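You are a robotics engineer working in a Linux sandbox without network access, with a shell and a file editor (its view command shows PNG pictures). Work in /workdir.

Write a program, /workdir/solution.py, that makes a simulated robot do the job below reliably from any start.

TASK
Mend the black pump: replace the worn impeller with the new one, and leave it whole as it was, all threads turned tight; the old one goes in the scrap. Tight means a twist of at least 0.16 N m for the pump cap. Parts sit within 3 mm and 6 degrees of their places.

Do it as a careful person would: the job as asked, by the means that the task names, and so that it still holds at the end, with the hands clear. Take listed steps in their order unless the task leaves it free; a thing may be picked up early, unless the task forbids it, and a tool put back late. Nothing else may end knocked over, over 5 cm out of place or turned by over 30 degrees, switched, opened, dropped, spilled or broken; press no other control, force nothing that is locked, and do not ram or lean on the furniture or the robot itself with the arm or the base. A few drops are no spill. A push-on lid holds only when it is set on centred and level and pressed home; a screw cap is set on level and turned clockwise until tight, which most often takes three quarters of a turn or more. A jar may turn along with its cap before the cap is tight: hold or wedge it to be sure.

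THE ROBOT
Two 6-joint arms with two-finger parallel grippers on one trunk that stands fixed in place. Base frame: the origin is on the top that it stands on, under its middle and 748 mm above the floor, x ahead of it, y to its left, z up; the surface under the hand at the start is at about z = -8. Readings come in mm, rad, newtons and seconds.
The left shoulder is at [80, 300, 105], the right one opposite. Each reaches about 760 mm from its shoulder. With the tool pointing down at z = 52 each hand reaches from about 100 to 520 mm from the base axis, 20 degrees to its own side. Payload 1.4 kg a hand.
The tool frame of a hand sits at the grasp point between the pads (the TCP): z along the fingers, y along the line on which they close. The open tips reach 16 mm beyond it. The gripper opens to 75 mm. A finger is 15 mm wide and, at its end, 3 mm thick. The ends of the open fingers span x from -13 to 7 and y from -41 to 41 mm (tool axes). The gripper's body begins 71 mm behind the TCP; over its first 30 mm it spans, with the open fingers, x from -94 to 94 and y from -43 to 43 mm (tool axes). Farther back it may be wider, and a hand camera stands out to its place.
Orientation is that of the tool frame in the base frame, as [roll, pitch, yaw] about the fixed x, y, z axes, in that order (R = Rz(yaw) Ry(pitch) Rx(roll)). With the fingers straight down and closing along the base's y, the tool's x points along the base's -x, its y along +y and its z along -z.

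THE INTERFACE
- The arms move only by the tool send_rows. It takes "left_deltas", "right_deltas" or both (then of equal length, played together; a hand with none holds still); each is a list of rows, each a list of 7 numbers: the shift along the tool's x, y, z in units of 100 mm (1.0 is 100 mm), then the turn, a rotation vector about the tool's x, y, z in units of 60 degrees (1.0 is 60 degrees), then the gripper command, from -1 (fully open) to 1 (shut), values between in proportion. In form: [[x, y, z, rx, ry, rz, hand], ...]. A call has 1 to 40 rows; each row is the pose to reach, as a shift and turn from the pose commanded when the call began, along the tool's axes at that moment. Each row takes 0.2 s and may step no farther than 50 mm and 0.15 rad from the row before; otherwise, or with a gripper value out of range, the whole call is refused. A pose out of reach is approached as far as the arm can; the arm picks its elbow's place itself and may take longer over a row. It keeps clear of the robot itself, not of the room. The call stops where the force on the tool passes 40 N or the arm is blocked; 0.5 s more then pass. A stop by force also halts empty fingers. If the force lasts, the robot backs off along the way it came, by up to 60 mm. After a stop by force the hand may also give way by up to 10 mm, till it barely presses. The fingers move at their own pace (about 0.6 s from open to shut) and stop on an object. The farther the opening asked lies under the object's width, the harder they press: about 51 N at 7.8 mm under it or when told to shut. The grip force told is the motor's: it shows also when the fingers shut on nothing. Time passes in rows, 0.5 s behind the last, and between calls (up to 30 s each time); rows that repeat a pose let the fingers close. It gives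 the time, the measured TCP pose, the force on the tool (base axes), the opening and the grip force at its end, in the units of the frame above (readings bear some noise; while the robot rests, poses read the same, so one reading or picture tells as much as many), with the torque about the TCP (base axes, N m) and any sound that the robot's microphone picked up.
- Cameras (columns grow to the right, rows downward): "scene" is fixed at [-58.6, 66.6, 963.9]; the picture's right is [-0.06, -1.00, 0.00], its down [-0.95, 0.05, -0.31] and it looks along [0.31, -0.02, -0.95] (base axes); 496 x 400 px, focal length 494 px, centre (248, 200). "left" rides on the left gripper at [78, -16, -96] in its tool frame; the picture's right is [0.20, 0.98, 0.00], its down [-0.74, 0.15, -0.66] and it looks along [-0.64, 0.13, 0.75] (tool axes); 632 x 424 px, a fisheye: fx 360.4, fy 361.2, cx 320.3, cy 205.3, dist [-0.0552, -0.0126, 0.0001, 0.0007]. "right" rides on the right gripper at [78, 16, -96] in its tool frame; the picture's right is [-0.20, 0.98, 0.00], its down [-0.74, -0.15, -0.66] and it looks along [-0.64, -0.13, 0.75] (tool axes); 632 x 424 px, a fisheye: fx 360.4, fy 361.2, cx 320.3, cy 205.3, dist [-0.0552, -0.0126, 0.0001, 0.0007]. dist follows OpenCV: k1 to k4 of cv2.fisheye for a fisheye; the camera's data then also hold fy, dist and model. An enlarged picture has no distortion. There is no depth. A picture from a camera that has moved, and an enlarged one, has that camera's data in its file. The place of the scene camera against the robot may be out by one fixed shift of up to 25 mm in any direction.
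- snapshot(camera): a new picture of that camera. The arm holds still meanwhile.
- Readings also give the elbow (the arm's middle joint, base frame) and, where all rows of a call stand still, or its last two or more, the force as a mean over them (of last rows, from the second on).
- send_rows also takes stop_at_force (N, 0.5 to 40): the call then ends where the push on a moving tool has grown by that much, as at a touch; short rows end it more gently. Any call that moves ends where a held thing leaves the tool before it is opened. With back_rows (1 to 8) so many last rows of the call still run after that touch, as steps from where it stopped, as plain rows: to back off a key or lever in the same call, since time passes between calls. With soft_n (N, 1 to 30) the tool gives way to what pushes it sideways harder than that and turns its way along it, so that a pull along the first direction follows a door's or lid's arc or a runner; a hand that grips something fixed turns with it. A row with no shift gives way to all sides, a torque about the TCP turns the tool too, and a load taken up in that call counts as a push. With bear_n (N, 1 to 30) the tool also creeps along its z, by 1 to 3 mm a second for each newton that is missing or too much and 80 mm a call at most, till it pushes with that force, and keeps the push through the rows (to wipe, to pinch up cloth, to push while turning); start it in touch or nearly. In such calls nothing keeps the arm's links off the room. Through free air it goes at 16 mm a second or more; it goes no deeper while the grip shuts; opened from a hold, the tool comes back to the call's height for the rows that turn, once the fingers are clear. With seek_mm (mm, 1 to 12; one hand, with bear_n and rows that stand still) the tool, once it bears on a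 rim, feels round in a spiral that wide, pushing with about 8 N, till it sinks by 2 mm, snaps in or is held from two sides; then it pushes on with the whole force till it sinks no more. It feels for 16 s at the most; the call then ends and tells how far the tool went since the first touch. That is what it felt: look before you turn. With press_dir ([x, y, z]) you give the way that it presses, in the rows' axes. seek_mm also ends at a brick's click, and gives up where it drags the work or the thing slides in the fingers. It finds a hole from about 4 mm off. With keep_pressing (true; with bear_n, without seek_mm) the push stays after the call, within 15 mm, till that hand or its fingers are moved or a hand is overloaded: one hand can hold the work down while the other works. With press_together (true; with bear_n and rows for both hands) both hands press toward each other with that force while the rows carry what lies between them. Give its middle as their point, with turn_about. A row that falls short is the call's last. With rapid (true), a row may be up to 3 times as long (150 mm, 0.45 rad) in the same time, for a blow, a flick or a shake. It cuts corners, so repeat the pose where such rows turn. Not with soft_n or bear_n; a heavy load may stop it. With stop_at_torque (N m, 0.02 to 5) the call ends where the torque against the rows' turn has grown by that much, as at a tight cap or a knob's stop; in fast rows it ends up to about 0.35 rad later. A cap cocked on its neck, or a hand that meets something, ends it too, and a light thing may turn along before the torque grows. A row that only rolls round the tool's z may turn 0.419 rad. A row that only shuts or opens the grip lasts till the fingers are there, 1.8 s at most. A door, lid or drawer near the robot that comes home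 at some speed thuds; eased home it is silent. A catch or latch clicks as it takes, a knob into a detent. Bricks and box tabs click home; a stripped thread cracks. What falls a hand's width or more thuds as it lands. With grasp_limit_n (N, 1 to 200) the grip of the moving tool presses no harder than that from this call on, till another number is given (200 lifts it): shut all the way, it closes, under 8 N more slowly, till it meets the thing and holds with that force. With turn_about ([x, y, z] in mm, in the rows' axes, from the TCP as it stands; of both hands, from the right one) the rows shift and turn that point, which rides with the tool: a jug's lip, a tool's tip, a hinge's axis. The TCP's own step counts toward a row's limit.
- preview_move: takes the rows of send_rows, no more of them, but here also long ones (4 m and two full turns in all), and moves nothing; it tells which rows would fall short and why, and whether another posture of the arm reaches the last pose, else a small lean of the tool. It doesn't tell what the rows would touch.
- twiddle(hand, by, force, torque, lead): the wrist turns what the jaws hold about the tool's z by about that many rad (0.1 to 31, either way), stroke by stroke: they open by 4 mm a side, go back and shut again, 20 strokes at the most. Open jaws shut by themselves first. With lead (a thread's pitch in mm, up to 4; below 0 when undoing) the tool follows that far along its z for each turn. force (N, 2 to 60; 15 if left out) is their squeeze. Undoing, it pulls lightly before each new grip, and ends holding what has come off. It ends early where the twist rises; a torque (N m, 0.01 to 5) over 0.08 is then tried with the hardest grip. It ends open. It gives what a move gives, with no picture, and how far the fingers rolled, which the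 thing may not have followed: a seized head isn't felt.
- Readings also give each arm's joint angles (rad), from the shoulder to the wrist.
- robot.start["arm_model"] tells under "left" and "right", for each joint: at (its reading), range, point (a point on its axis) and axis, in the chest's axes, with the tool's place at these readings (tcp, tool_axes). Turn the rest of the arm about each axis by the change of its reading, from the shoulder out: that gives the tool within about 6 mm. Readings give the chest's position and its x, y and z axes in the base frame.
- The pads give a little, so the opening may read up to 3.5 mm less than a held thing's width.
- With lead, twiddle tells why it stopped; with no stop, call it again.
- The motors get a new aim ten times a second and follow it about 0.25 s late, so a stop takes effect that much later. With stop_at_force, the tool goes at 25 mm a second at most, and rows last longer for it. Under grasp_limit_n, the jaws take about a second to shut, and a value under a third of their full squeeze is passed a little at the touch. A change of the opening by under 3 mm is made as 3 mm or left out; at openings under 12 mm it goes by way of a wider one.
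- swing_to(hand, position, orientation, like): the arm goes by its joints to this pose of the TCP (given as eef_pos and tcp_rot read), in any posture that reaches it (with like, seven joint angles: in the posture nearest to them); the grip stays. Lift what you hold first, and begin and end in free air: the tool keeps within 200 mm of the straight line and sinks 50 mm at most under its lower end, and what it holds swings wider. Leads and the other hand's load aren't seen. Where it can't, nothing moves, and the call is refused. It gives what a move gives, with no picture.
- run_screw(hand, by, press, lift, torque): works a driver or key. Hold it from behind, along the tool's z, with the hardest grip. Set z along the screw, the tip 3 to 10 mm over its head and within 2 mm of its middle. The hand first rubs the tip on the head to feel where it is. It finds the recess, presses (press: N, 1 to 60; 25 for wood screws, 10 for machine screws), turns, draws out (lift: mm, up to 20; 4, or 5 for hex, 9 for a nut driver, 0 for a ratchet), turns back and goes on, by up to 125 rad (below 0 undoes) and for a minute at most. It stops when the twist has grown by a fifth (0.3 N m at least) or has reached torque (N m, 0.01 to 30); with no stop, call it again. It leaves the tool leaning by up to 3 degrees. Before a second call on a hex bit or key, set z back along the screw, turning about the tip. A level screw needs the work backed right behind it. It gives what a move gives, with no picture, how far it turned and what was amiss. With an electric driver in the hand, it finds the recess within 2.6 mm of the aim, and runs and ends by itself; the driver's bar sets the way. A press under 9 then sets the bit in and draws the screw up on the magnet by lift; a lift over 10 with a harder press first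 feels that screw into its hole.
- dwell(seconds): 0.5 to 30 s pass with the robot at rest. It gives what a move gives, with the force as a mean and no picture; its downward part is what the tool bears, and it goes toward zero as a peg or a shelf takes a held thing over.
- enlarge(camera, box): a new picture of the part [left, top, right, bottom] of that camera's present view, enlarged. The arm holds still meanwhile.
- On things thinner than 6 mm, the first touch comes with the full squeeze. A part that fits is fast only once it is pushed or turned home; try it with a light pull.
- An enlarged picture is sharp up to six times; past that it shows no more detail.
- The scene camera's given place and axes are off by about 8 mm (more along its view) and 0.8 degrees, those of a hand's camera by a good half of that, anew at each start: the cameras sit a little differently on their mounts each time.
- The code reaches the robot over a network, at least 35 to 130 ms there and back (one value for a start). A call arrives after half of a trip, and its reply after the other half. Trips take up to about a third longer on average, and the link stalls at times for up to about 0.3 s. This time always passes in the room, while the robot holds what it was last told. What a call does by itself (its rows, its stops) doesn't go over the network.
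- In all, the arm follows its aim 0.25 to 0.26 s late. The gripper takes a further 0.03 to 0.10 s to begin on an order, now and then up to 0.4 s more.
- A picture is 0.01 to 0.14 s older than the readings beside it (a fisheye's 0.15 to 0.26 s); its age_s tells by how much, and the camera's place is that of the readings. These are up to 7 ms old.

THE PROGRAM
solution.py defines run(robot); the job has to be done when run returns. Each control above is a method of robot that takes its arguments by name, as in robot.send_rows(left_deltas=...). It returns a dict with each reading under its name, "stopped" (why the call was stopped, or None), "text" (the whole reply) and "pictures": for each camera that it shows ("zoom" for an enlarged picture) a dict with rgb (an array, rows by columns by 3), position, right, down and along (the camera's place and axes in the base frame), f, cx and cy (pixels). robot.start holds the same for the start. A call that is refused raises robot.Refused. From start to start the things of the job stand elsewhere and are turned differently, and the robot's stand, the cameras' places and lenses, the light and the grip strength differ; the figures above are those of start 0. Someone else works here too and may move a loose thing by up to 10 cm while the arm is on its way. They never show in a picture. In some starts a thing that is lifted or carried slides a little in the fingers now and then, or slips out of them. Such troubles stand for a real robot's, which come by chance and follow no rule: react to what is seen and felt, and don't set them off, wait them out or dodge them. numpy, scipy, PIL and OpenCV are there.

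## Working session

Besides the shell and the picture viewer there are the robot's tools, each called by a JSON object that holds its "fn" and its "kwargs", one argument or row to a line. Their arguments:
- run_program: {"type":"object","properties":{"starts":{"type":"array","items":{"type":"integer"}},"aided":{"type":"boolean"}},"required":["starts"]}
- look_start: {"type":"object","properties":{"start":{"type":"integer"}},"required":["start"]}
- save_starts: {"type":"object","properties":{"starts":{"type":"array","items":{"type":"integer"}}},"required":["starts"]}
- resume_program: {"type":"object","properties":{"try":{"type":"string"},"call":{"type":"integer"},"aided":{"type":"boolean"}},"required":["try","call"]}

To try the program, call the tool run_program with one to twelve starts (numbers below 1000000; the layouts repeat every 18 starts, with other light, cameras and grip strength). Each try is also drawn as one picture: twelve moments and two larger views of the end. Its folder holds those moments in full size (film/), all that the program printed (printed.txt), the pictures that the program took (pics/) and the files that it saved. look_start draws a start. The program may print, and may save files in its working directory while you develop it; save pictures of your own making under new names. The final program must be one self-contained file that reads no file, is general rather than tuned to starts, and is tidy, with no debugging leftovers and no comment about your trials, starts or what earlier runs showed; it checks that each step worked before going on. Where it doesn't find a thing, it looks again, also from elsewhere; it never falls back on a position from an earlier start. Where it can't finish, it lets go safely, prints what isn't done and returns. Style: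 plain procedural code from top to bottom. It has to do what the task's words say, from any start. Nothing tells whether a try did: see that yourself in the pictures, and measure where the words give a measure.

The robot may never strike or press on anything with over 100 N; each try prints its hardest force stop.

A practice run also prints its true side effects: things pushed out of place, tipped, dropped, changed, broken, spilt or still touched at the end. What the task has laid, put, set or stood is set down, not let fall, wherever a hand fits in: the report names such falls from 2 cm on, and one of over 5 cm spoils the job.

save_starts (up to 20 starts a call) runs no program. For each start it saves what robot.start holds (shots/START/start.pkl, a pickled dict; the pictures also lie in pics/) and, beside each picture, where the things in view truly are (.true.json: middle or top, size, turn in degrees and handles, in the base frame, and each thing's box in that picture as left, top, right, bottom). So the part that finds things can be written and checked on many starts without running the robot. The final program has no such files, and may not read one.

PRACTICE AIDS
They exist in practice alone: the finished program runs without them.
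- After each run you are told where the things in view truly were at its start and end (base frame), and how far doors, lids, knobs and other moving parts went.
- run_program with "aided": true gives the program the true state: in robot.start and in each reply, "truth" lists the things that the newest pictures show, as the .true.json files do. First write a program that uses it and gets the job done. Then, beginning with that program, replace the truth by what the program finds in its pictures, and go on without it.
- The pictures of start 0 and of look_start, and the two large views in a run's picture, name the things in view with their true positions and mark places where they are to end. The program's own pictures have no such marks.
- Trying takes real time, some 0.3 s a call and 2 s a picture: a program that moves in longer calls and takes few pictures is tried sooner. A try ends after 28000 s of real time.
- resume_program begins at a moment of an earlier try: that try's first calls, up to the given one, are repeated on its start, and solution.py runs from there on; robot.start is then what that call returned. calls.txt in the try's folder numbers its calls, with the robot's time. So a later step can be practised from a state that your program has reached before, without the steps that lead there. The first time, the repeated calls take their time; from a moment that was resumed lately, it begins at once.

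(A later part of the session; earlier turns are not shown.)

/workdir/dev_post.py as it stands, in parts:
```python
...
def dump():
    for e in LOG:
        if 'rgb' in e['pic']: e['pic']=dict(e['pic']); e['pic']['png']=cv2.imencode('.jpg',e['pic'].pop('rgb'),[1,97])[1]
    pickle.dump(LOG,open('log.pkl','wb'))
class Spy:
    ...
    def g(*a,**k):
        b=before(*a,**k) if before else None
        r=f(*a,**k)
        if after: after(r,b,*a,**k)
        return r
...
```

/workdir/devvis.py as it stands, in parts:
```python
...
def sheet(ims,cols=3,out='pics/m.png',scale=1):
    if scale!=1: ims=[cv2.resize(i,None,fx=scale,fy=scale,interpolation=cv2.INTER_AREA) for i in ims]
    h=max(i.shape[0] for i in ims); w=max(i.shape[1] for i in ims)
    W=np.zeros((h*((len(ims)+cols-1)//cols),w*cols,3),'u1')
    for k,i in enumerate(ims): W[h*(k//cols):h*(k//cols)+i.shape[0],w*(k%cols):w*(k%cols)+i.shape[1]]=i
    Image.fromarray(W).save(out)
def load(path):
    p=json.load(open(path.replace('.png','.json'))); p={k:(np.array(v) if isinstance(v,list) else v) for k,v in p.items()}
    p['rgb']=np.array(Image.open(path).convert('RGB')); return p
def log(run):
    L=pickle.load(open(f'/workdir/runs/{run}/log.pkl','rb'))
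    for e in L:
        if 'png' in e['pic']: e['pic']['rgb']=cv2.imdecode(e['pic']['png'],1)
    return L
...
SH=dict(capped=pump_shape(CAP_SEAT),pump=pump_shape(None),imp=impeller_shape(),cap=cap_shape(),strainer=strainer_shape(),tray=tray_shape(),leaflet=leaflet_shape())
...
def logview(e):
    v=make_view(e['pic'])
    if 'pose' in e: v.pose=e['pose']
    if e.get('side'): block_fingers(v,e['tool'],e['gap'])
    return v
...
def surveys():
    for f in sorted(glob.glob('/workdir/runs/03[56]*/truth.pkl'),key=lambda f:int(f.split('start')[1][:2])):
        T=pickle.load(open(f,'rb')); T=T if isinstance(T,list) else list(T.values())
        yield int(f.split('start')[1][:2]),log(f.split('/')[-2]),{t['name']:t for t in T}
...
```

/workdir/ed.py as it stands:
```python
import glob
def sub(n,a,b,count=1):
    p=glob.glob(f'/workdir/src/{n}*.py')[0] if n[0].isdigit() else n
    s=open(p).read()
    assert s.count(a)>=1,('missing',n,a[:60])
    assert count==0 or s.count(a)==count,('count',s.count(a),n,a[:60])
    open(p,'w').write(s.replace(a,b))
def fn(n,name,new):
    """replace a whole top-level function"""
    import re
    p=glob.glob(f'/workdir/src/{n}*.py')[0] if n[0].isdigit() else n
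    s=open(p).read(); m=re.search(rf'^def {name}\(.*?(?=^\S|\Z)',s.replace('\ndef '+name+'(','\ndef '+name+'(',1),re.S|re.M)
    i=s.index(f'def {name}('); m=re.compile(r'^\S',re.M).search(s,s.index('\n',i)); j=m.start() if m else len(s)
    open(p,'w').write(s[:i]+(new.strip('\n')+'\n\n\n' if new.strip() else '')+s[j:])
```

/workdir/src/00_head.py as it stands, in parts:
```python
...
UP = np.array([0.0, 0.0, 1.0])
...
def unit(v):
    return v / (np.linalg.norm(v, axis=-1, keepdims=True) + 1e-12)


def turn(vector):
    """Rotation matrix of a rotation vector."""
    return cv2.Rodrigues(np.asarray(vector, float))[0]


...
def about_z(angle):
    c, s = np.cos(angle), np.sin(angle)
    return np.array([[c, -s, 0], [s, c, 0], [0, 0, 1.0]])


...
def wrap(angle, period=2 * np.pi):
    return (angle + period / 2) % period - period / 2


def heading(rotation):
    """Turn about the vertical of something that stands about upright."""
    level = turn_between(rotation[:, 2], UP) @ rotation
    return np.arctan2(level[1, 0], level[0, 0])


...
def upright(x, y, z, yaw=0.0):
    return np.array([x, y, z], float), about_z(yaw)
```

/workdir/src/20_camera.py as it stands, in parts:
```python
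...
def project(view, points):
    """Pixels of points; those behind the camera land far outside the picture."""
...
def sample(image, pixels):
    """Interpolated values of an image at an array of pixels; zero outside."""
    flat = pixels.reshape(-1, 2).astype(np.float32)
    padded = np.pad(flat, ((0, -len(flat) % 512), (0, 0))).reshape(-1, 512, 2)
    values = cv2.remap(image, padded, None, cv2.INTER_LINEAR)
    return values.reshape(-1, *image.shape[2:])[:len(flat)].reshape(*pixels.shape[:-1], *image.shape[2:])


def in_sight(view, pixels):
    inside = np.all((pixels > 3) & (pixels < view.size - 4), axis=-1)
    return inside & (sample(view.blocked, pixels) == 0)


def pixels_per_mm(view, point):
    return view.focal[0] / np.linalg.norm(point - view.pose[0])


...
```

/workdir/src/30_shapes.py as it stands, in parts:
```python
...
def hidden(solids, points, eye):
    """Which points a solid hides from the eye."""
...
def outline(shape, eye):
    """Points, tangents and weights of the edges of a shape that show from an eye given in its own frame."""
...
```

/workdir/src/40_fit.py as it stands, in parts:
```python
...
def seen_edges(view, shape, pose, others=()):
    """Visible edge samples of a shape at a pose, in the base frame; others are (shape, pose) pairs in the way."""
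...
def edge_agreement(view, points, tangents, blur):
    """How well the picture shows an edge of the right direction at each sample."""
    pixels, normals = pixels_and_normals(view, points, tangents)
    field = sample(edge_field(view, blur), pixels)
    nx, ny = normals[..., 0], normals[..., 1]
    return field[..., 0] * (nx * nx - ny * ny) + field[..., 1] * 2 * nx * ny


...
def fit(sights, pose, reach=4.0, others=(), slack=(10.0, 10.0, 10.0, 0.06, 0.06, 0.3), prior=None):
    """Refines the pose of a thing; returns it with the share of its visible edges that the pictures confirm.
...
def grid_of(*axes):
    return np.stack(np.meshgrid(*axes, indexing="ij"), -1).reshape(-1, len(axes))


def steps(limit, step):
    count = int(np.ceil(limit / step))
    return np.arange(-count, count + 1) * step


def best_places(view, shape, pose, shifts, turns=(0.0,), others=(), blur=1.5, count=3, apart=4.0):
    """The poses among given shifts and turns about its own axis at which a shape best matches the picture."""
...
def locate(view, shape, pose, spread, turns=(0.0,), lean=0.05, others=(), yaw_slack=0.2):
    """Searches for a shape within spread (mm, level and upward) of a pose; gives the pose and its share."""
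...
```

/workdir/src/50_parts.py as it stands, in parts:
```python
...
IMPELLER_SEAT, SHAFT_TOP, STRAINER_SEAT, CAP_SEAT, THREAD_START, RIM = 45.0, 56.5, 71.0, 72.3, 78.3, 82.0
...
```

View /workdir/pics/m.png

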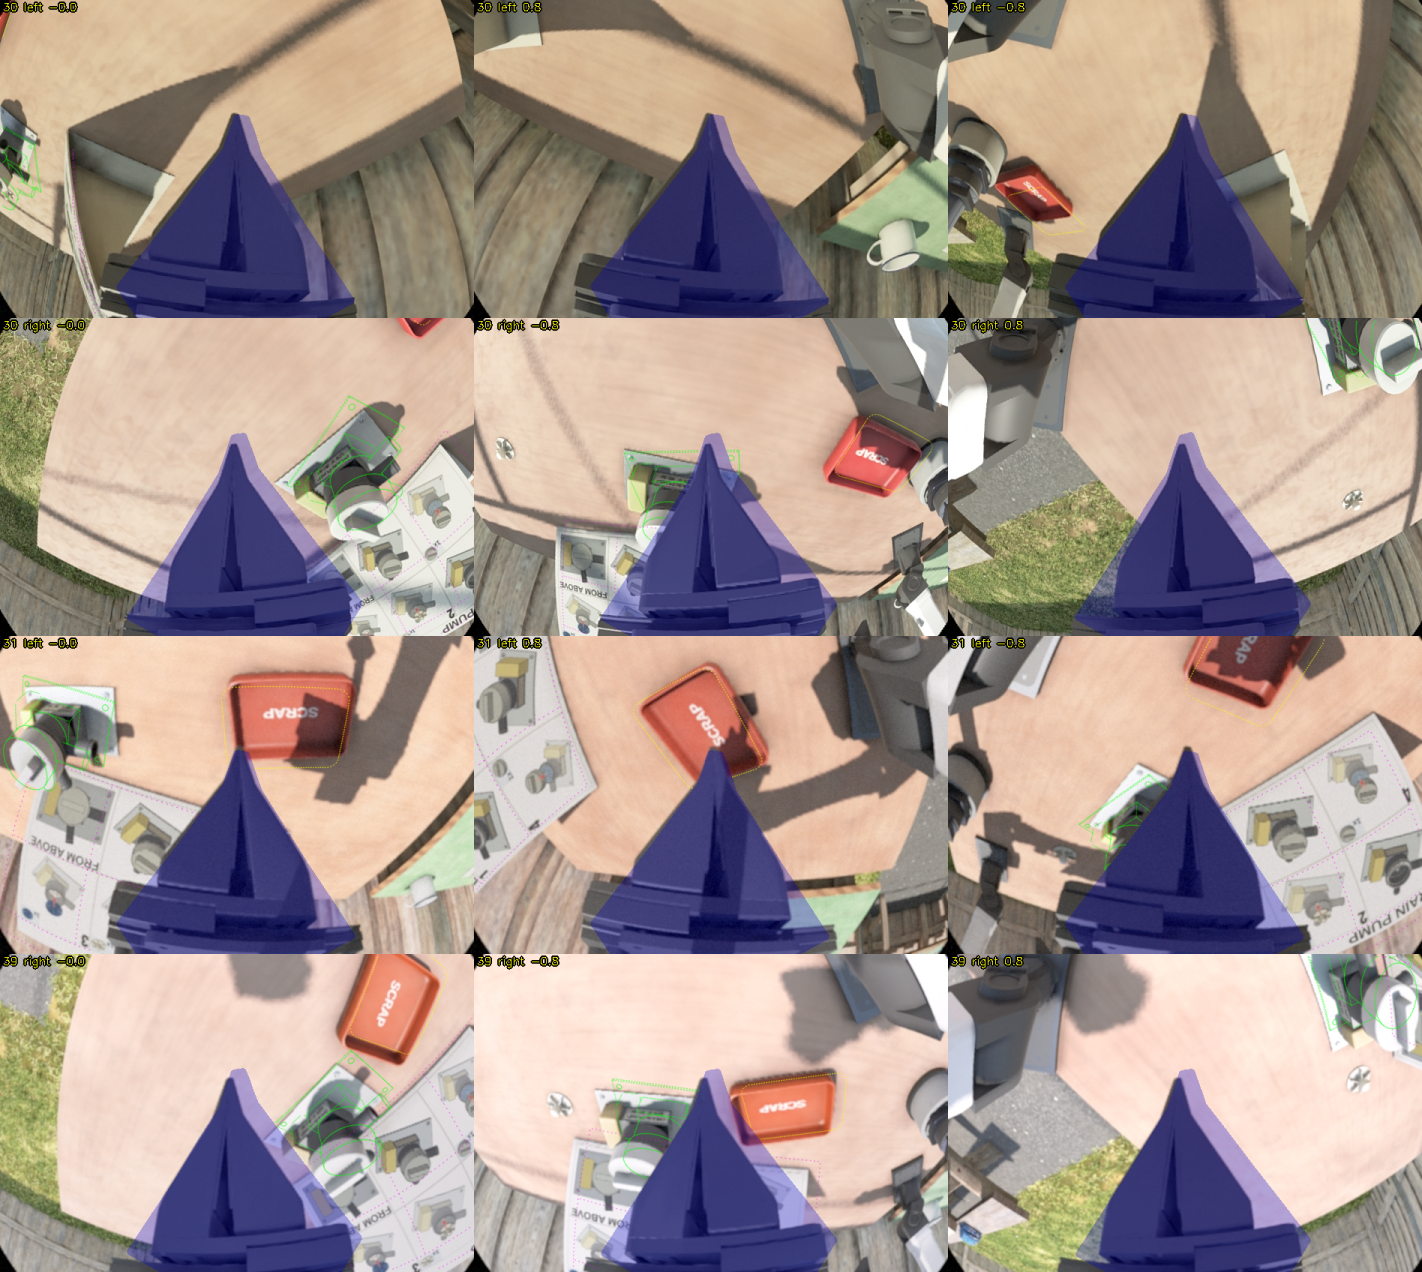

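```bash
cd /workdir && cat > /tmp/det.py <<'E'
TILE = 90.0
def scan(view, shape, rests, step, others=(), count=6):
    shifts = grid_of(steps(TILE / 2, step), steps(TILE / 2, step), [0])
    found = []
    for x, y in grid_of(steps(600, TILE), steps(600, TILE)):
        for height, axes in rests:
            centre = np.r_[view.pose[0][:2] + (x, y), height]
            places = centre + shifts
            top = places + 12 * UP
            free = in_sight(view, project(view, top)) & (np.hypot(x, y) < 600)
            for other, (origin, frame) in others:
                free &= ~hidden(other.solids, (top - origin) @ frame, (view.pose[0] - origin) @ frame)
            if not free.any():
                continue
            points, tangents, weights = outline(shape, (view.pose[0] - centre) @ axes)
            pick = np.flatnonzero(weights)[::np.count_nonzero(weights) // 90 + 1]
            blur = 0.6 * step * pixels_per_mm(view, centre)
            scores = edge_agreement(view, points[pick] @ axes.T + places[free, None], tangents[pick] @ axes.T, blur) @ weights[pick]
            found.append((scores.max() / weights[pick].sum(), (places[free][scores.argmax()], axes)))
    kept = []
    for score, pose in sorted(found, key=lambda entry: -entry[0]):
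        if len(kept) < count and all(np.linalg.norm(project(view,pose[0]) - project(view,other[0])) > 15 for _, other in kept):
            kept.append((score, pose))
    return kept
E
cat > /tmp/a.py <<'E'
exec(open('devvis.py').read()); exec(open('/tmp/det.py').read())
cv2.setNumThreads(1)
part=int(sys.argv[1]); out=[]
for st,L,T in surveys():
    if st%2!=part: continue
    z=T['leaflet']['foot_top_z'][0]; c=np.array(T['pump cap']['centre'])
    for i,e in enumerate(L[5:]):
        v=logview(e); t=time.time()
        K=scan(v,SH['cap'],[(CAP_SEAT-4+h,about_z(a)) for h in (-12,12) for a in np.arange(4)*np.pi/4],6.5,count=5); t1=time.time()-t
        R=[]
        for rank,(s,p) in enumerate(K):
            ray=p[0]+20*UP-v.pose[0]; base=upright(*(p[0]-CAP_SEAT*UP))
            sh=np.array([ray*k+d for k in steps(.12,.04) for d in grid_of((-4,4),(-4,4),[0])])
            B=best_places(v,SH['capped'],base,sh,steps(np.pi,.12),blur=4,count=1)
            if not B: continue
            q,s2=B[0]
            q,s3=fit([(v,SH['capped'])],q,9,slack=(30,30,20,.06,.06,.2))
            n=len(seen_edges(v,SH['capped'],q)[0])/np.count_nonzero(outline(SH['capped'],(v.pose[0]-q[0])@q[1])[2])
            ok=np.linalg.norm(q[0][:2]-c[:2])<45; oky=abs(wrap(heading(q[1])-np.radians(T['leaflet']['yaw'])))<.35
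            R.append((rank,s,s2,s3,n,ok,oky,q))
        out.append((st,i,R,t1,time.time()-t))
pickle.dump(out,open(f'/tmp/o{part}.pkl','wb'))
E
export OMP_NUM_THREADS=1; time (python3 /tmp/a.py 0 & python3 /tmp/a.py 1; wait)
cat > /tmp/b.py <<'E'
import pickle,numpy as np
O=pickle.load(open('/tmp/o0.pkl','rb'))+pickle.load(open('/tmp/o1.pkl','rb'))
print(np.mean([o[3:] for o in O],0))
for st in sorted({o[0] for o in O}):
    good=[f"v{o[1]}r{r[0]}:{r[2]:.2f}/{r[3]:.2f}/{r[4]:.1f}" for o in O if o[0]==st for r in [r for r in o[2] if r[5] and r[6]][:1]]
    bad=[r for o in O if o[0]==st for r in o[2] if not (r[5] and r[6]) and r[4]>.55]
    print(st,' '.join(good),'| bad %.2f %.2f'%(max(r[2] for r in bad),max(r[3] for r in bad)))
E
python3 /tmp/b.py
```

```text
[1.47278674 2.36340048]
30 v3r0:0.75/0.69/1.0 v5r0:1.03/0.72/0.5 | bad 0.58 0.34
31 v0r2:0.74/0.53/1.0 | bad 0.82 0.31
32 v3r0:0.85/0.67/0.9 v4r1:0.50/0.27/0.9 v5r0:0.70/0.68/0.7 | bad 0.65 0.32
33 v3r0:0.72/0.57/1.0 v4r1:0.86/0.59/0.6 v5r0:0.72/0.66/0.7 | bad 0.60 0.31
34 v3r0:0.96/0.71/1.0 | bad 0.49 0.34
35 v3r0:0.80/0.64/0.9 v4r1:0.87/0.62/0.6 v5r0:0.87/0.66/0.8 | bad 0.64 0.32
36 v0r1:0.91/0.75/1.0 | bad 1.11 0.34
37 v0r0:0.88/0.56/1.0 | bad 0.78 0.28
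38 v3r0:1.09/0.57/1.0 | bad 0.55 0.32
39 v3r1:0.81/0.56/0.8 v5r0:0.87/0.62/0.8 | bad 0.65 0.28
40 v3r0:0.88/0.63/1.0 v4r1:0.90/0.59/0.7 v5r0:0.82/0.75/0.6 | bad 0.64 0.31
41 v3r0:0.88/0.62/1.0 v5r0:0.73/0.67/0.4 | bad 0.51 0.39
42 v3r0:0.98/0.65/0.9 v4r2:0.93/0.68/0.8 v5r0:0.94/0.65/0.7 | bad 0.56 0.33
43 v3r1:0.86/0.65/1.0 | bad 0.59 0.33
44 v0r0:0.89/0.66/1.0 | bad 0.55 0.38
45 v0r1:0.76/0.70/1.0 | bad 0.49 0.34
46 v0r0:0.92/0.69/1.0 | bad 0.59 0.33
47 v0r3:0.77/0.53/1.0 v3r1:0.86/0.63/1.0 | bad 1.08 0.31
48 v3r0:0.80/0.65/1.0 v5r0:1.00/0.72/0.5 | bad 0.53 0.29
49 v0r2:0.73/0.64/1.0 | bad 0.84 0.31
50 v3r0:0.43/0.28/0.9 v4r2:0.35/0.24/0.9 v5r0:1.03/0.70/0.7 | bad 0.65 0.33
51 v3r0:0.77/0.65/0.9 v5r0:0.80/0.72/0.7 | bad 0.58 0.36
52 v3r0:0.81/0.67/1.0 | bad 0.52 0.35
53 v3r0:0.93/0.67/0.8 v4r1:0.90/0.67/0.6 v5r0:0.87/0.73/0.8 | bad 0.62 0.32/workdir/src/30_shapes.py:98: RuntimeWarning: divide by zero encountered in scalar divide
  cosine = min(1.0, radius / np.linalg.norm(offset))
/workdir/src/30_shapes.py:98: RuntimeWarning: divide by zero encountered in scalar divide
  cosine = min(1.0, radius / np.linalg.norm(offset))

real	2m50.824s
user	5m35.533s
sys	0m0.695s
```

```bash
cd /workdir && python3 - <<'E'
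exec(open('/workdir/ed.py').read())
sub('30',"cosine = min(1.0, radius / np.linalg.norm(offset))","cosine = radius / max(radius, np.linalg.norm(offset))")
E
cat > /tmp/a.py <<'E'
exec(open('devvis.py').read()); exec(open('/tmp/det.py').read())
cv2.setNumThreads(1)
part=int(sys.argv[1]); out=[]
for st,L,T in surveys():
    if st%2!=part: continue
    z=T['leaflet']['foot_top_z'][0]
    P=lambda n,yaw=None:upright(*T[n]['centre'][:2],z,np.radians(T[yaw or n]['yaw']))
    oth=[(SH['capped'],P('pump cap','leaflet')),(SH['leaflet'],P('leaflet'))]
    for i,e in enumerate(L[5:]):
      v=logview(e)
      for name,shape,yaws,step in (('new impeller',SH['imp'],np.arange(3)*np.pi/9,4.),('scrap',SH['tray'],np.arange(16)*np.pi/16,9.)):
        t=time.time(); c=np.array(T[name]['centre'])
        K=scan(v,shape,[(z,about_z(a)) for a in yaws],step,oth,count=5); t1=time.time()-t
        R=[]
        for rank,(s,p) in enumerate(K):
            ray=p[0]+10*UP-v.pose[0]
            sh=np.array([ray*k+d for k in steps(.12,.04) for d in grid_of((-1,0,1),(-1,0,1),[0])*step/2])
            B=best_places(v,shape,p,sh,steps(.16,.08),blur=step/3,count=1)
            if not B: continue
            q,s2=B[0]
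            q,s3=fit([(v,shape)],q,step,slack=(30,30,20,.04,.04,.2))
            n=len(seen_edges(v,shape,q)[0])/np.count_nonzero(outline(shape,(v.pose[0]-q[0])@q[1])[2])
            ok=unit(q[0]-v.pose[0])@unit(c-10*UP-v.pose[0])>np.cos(.13)
            col=np.median(sample(v.rgb,project(v,(shape.edges[:,:3]*.8)@q[1].T+q[0])),0)
            R.append((rank,s,s2,s3,n,ok,ok,q,col))
        out.append((st,i,R,t1,time.time()-t,name))
pickle.dump(out,open(f'/tmp/o{part}.pkl','wb'))
E
export OMP_NUM_THREADS=1; time (python3 /tmp/a.py 0 & python3 /tmp/a.py 1; wait)
cat > /tmp/b.py <<'E'
import pickle,numpy as np
A=pickle.load(open('/tmp/o0.pkl','rb'))+pickle.load(open('/tmp/o1.pkl','rb'))
for name in ('new impeller','scrap'):
  O=[o for o in A if o[5]==name]
  print(np.mean([o[3:5] for o in O],0))
  for st in sorted({o[0] for o in O}):
    G=[(o,r) for o in O if o[0]==st for r in sorted([r for r in o[2] if r[5] and r[4]>.55],key=lambda r:-r[3])[:1]]
    good=[f"v{o[1]}r{r[0]}:{r[3]:.2f}" for o,r in G]
    bad=[r for o in O if o[0]==st for r in o[2] if not (r[5] and r[6]) and r[4]>.55]
    b=max(bad,key=lambda r:r[3])
    print(st,' '.join(good),G and max(G,key=lambda g:g[1][3])[1][8].astype(int),'| bad %.2f'%b[3],b[8].astype(int))
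E
python3 /tmp/b.py
```

```text
[1.73146513 1.92640208]
30 v4r2:0.51 v5r0:0.51 [138 132 114] | bad 0.47 [93 93 80]
31 v2r1:0.42 v3r0:0.60 v4r0:0.58 [93 94 90] | bad 0.46 [119 109  60]
32 v4r0:0.62 v5r0:0.60 [215 194 183] | bad 0.53 [77 79 77]
33 v4r0:0.50 v5r3:0.45 [200 196 164] | bad 0.47 [216  94  80]
34 v0r0:0.62 v3r1:0.33 [139 128 107] | bad 0.47 [152 155 161]
35 v0r0:0.49 v3r0:0.53 [170 172 156] | bad 0.40 [104  33  30]
36 v3r0:0.69 v4r0:0.55 [129 130 125] | bad 0.46 [137 123  76]
37 v3r0:0.46 v4r0:0.45 [186 180 175] | bad 0.41 [84 85 48]
38 v0r0:0.60 v3r0:0.57 v4r0:0.50 [123 141 126] | bad 0.50 [41 43 44]
39 v0r3:0.34 v3r2:0.35 v4r0:0.39 v5r2:0.42 [185 177 168] | bad 0.43 [62 67 72]
40 v3r0:0.52 v5r0:0.56 [167 174 167] | bad 0.43 [24 25 29]
41 v3r0:0.45 v4r0:0.50 v5r2:0.29 [130 126 104] | bad 0.44 [38 40 34]
42 v2r1:0.35 v3r0:0.50 v5r0:0.46 [197 187 176] | bad 0.42 [28 27 33]
43 v4r0:0.50 v5r0:0.45 [196 178 156] | bad 0.50 [59 18 17]
44 v2r0:0.52 v3r0:0.64 v4r0:0.60 [229 229 212] | bad 0.41 [40 25 12]
45 v0r0:0.65 v2r0:0.58 v4r0:0.61 [156 141 122] | bad 0.50 [36 34 36]
46 v2r0:0.51 v3r0:0.66 v4r0:0.59 [76 76 71] | bad 0.42 [122 114 107]
47 v3r0:0.57 [187 197 188] | bad 0.43 [61 65 53]
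48 v4r0:0.51 v5r0:0.53 [144 139 133] | bad 0.56 [51 52 55]
49 v2r0:0.45 v3r0:0.49 v4r0:0.51 [242 250 223] | bad 0.46 [124 135  49]
50 v3r0:0.52 v4r0:0.54 v5r0:0.55 [146 146 135] | bad 0.37 [35 31 22]
51 v3r0:0.40 v4r0:0.51 v5r0:0.52 [174 168 133] | bad 0.46 [127 132  45]
52 v0r0:0.54 [149 163 147] | bad 0.52 [48 60 26]
53 v0r0:0.53 v3r0:0.56 [216 203 176] | bad 0.44 [124 132 140]
[2.91243415 3.0204126 ]
30 v2r0:0.76 v4r0:0.69 [62 15 14] | bad 0.61 [101 103  76]
31 v0r0:0.55 v1r0:0.53 v2r1:0.58 [46 20 20] | bad 0.59 [73 62 57]
32 v2r0:0.71 v4r0:0.62 [71 21 23] | bad 0.63 [117  98  69]
33 v2r0:0.63 v4r0:0.63 [84 25 15] | bad 0.65 [143 177 158]
34 v0r0:0.85 [196  97  72] | bad 0.70 [188 174 160]
35 v2r0:0.86 v4r0:0.71 [61 19 23] | bad 0.64 [71 59 49]
36 v0r0:0.78 v1r0:0.58 v2r4:0.84 v4r0:0.70 [190  91  83] | bad 0.72 [89 91 90]
37 v0r2:0.64 v1r2:0.67 v2r0:0.74 [164  51  54] | bad 0.52 [182 148 131]
38 v2r0:0.82 v4r0:0.71 [38 15 13] | bad 0.71 [199 195 145]
39 v2r0:0.52 v3r0:0.74 v4r0:0.59 [210  95  71] | bad 0.63 [106 101  98]
40 v0r0:0.68 v2r1:0.91 v4r0:0.78 [196  91  96] | bad 0.54 [67 80 96]
41 v2r0:0.85 v4r0:0.73 [118  36  30] | bad 0.57 [228 210 136]
42 v2r1:0.56 v4r0:0.64 [150  49  33] | bad 0.54 [61 61 44]
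43 v0r0:0.63 v2r1:0.80 v4r0:0.82 [182  37  43] | bad 0.67 [126 113 106]
44 v1r2:0.61 v2r0:0.68 [38 13 11] | bad 0.59 [178 145 104]
45 v1r0:0.71 v2r1:0.66 [174  50  44] | bad 0.72 [137 130 118]
46 v1r0:0.79 v2r0:0.88 [215 101  61] | bad 0.63 [75 69 66]
47 v0r0:0.78 v2r1:0.71 v4r2:0.56 [117  56  51] | bad 0.60 [223 188 154]
48 v2r0:0.69 v4r0:0.68 [89 35 35] | bad 0.63 [150 135 102]
49 v0r0:0.58 v1r0:0.72 v2r0:0.66 [202  69  46] | bad 0.56 [218 170 141]
50 v2r0:0.79 v4r0:0.75 [84 33 31] | bad 0.60 [203 203 194]
51 v2r0:0.41 v4r0:0.74 [152  59  46] | bad 0.71 [160 153 129]
52 v0r0:0.84 [212 108  86] | bad 0.63 [39 51 61]
53 v2r0:0.84 v4r2:0.71 [108  31  22] | bad 0.64 [227 216 200]
real	5m58.485s
user	11m44.906s
sys	0m0.916s
```

```bash
cd /workdir && cat > /tmp/a.py <<'E'
exec(open('devvis.py').read())
ims=[]; frame=turn([-0.47,0,0]); foot=np.array([0,-96.5,0])
g=np.stack(np.meshgrid(np.arange(-230,230.),[0],np.arange(320,-20,-1.)),-1)[0].transpose(1,0,2)@frame.T+foot
for st,L,T in surveys():
    if st not in (31,32,39,44,46,50): continue
    z=T['leaflet']['foot_top_z'][0]; p=upright(*T['leaflet']['centre'][:2],z,np.radians(T['leaflet']['yaw']))
    e=max(L,key=lambda e:len(seen_edges(logview(e),SH['leaflet'],p)[0])); v=logview(e)
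    q,s=locate(v,SH['leaflet'],p,(40,20),steps(.08,.04),.03)
    im=sample(v.rgb,project(v,g@q[1].T+q[0])).astype('u1').copy()
    for P in (SH['leaflet'].edges[:,:3]-foot)@frame: cv2.circle(im,(int(P[0]+230),int(320-P[2])),0,(255,0,0))
    cv2.putText(im,f"{st} {s:.2f} {(q[0]-p[0]).round()}",(3,14),0,.5,(255,255,0)); ims.append(im)
sheet(ims,3)
E
python3 /tmp/a.py
```

```text
(no output)
```

View /workdir/pics/m.png

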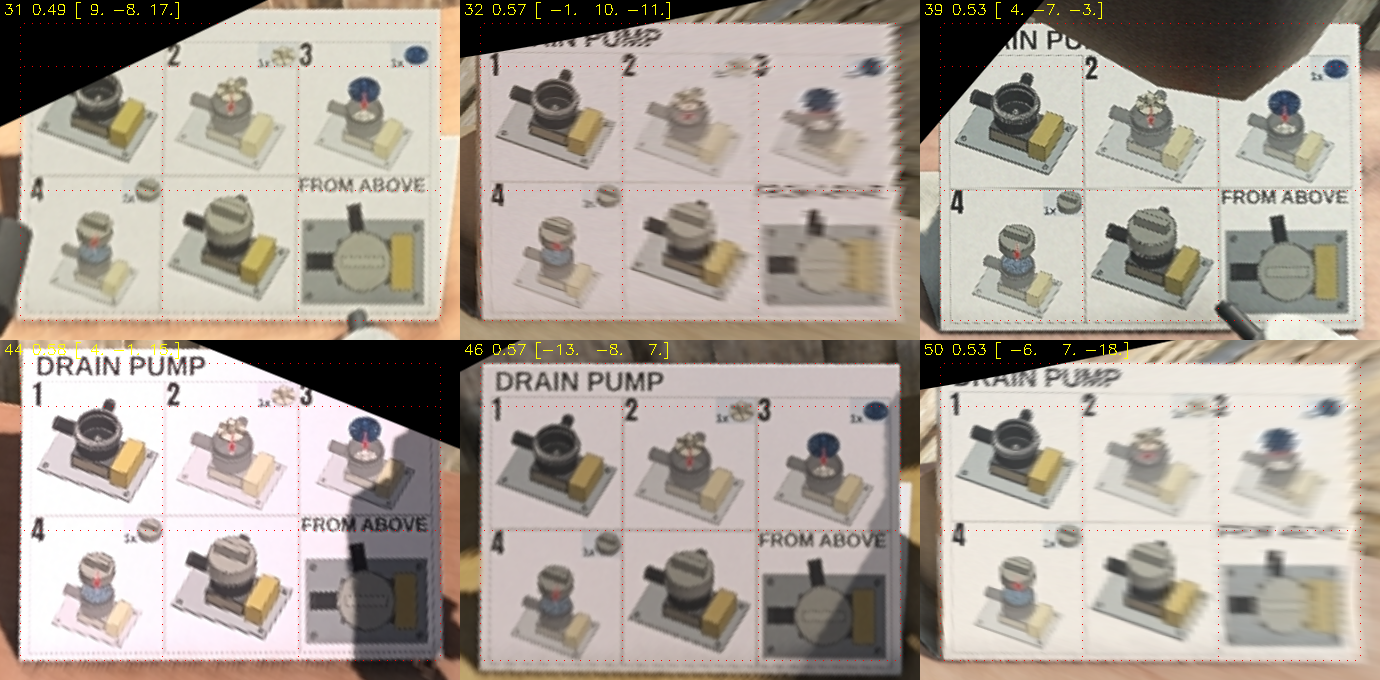

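```bash
cd /workdir
cat > /tmp/a.py <<'E'
exec(open('devvis.py').read())
C={}
for f in sorted(glob.glob('runs/0[34][9278]_*/log.pkl')):
    for e in log(f.split('/')[1]):
        for n,p,s in e.get('items',[]):
            if s>.5 and n in ('cap','strainer','new impeller','worn impeller','scrap tray'):
                v=logview(e); t=cv2.GaussianBlur(v.tone,(0,0),4*pixels_per_mm(v,p[0]))
                P=(grid_of((-10,0,10),(-10,0,10),[24 if n=='cap' else 5]))@p[1].T+p[0]; px=project(v,P); px=px[in_sight(v,px)]
                if len(px)>=6: c=sample(t,px); C.setdefault(n,[]).append(np.c_[c[:,0]-c[:,1],c[:,0]-c[:,2]])
for n,c in C.items(): print(n,len(c),np.percentile(np.vstack(c),[0,3,50,97,100],axis=0).T.tolist().__repr__()[:0],np.percentile(np.vstack(c),[0,3,50,97,100],axis=0).T.ravel())
c=[]
for st,L,T in surveys():
    for e in (L[5],L[8]): t=np.median(logview(e).tone[20:120,250:400],(0,1)); c.append((t[0]-t[1],t[0]-t[2]))
print('table',np.percentile(c,[0,3,50,90,100],axis=0).T.ravel())
E
python3 /tmp/a.py
```

```text
cap 192  [-0.24 -0.19 -0.06  0.02  0.05 -0.45 -0.35 -0.08  0.09  0.12]
strainer 59  [-0.65 -0.57 -0.39 -0.18 -0.12 -1.18 -1.05 -0.73 -0.41 -0.29]
worn impeller 77  [-0.04  0.07  0.24  0.31  0.34 -0.03  0.19  0.49  0.65  0.68]
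new impeller 55  [-0.18 -0.13 -0.01  0.05  0.07 -0.28 -0.17  0.03  0.15  0.21]
scrap tray 25  [0.08 0.25 0.58 0.84 0.85 0.17 0.35 0.65 1.01 1.1 ]
table [-0.06  0.    0.15  0.23  0.56  0.12  0.16  0.36  0.57  0.68]
```

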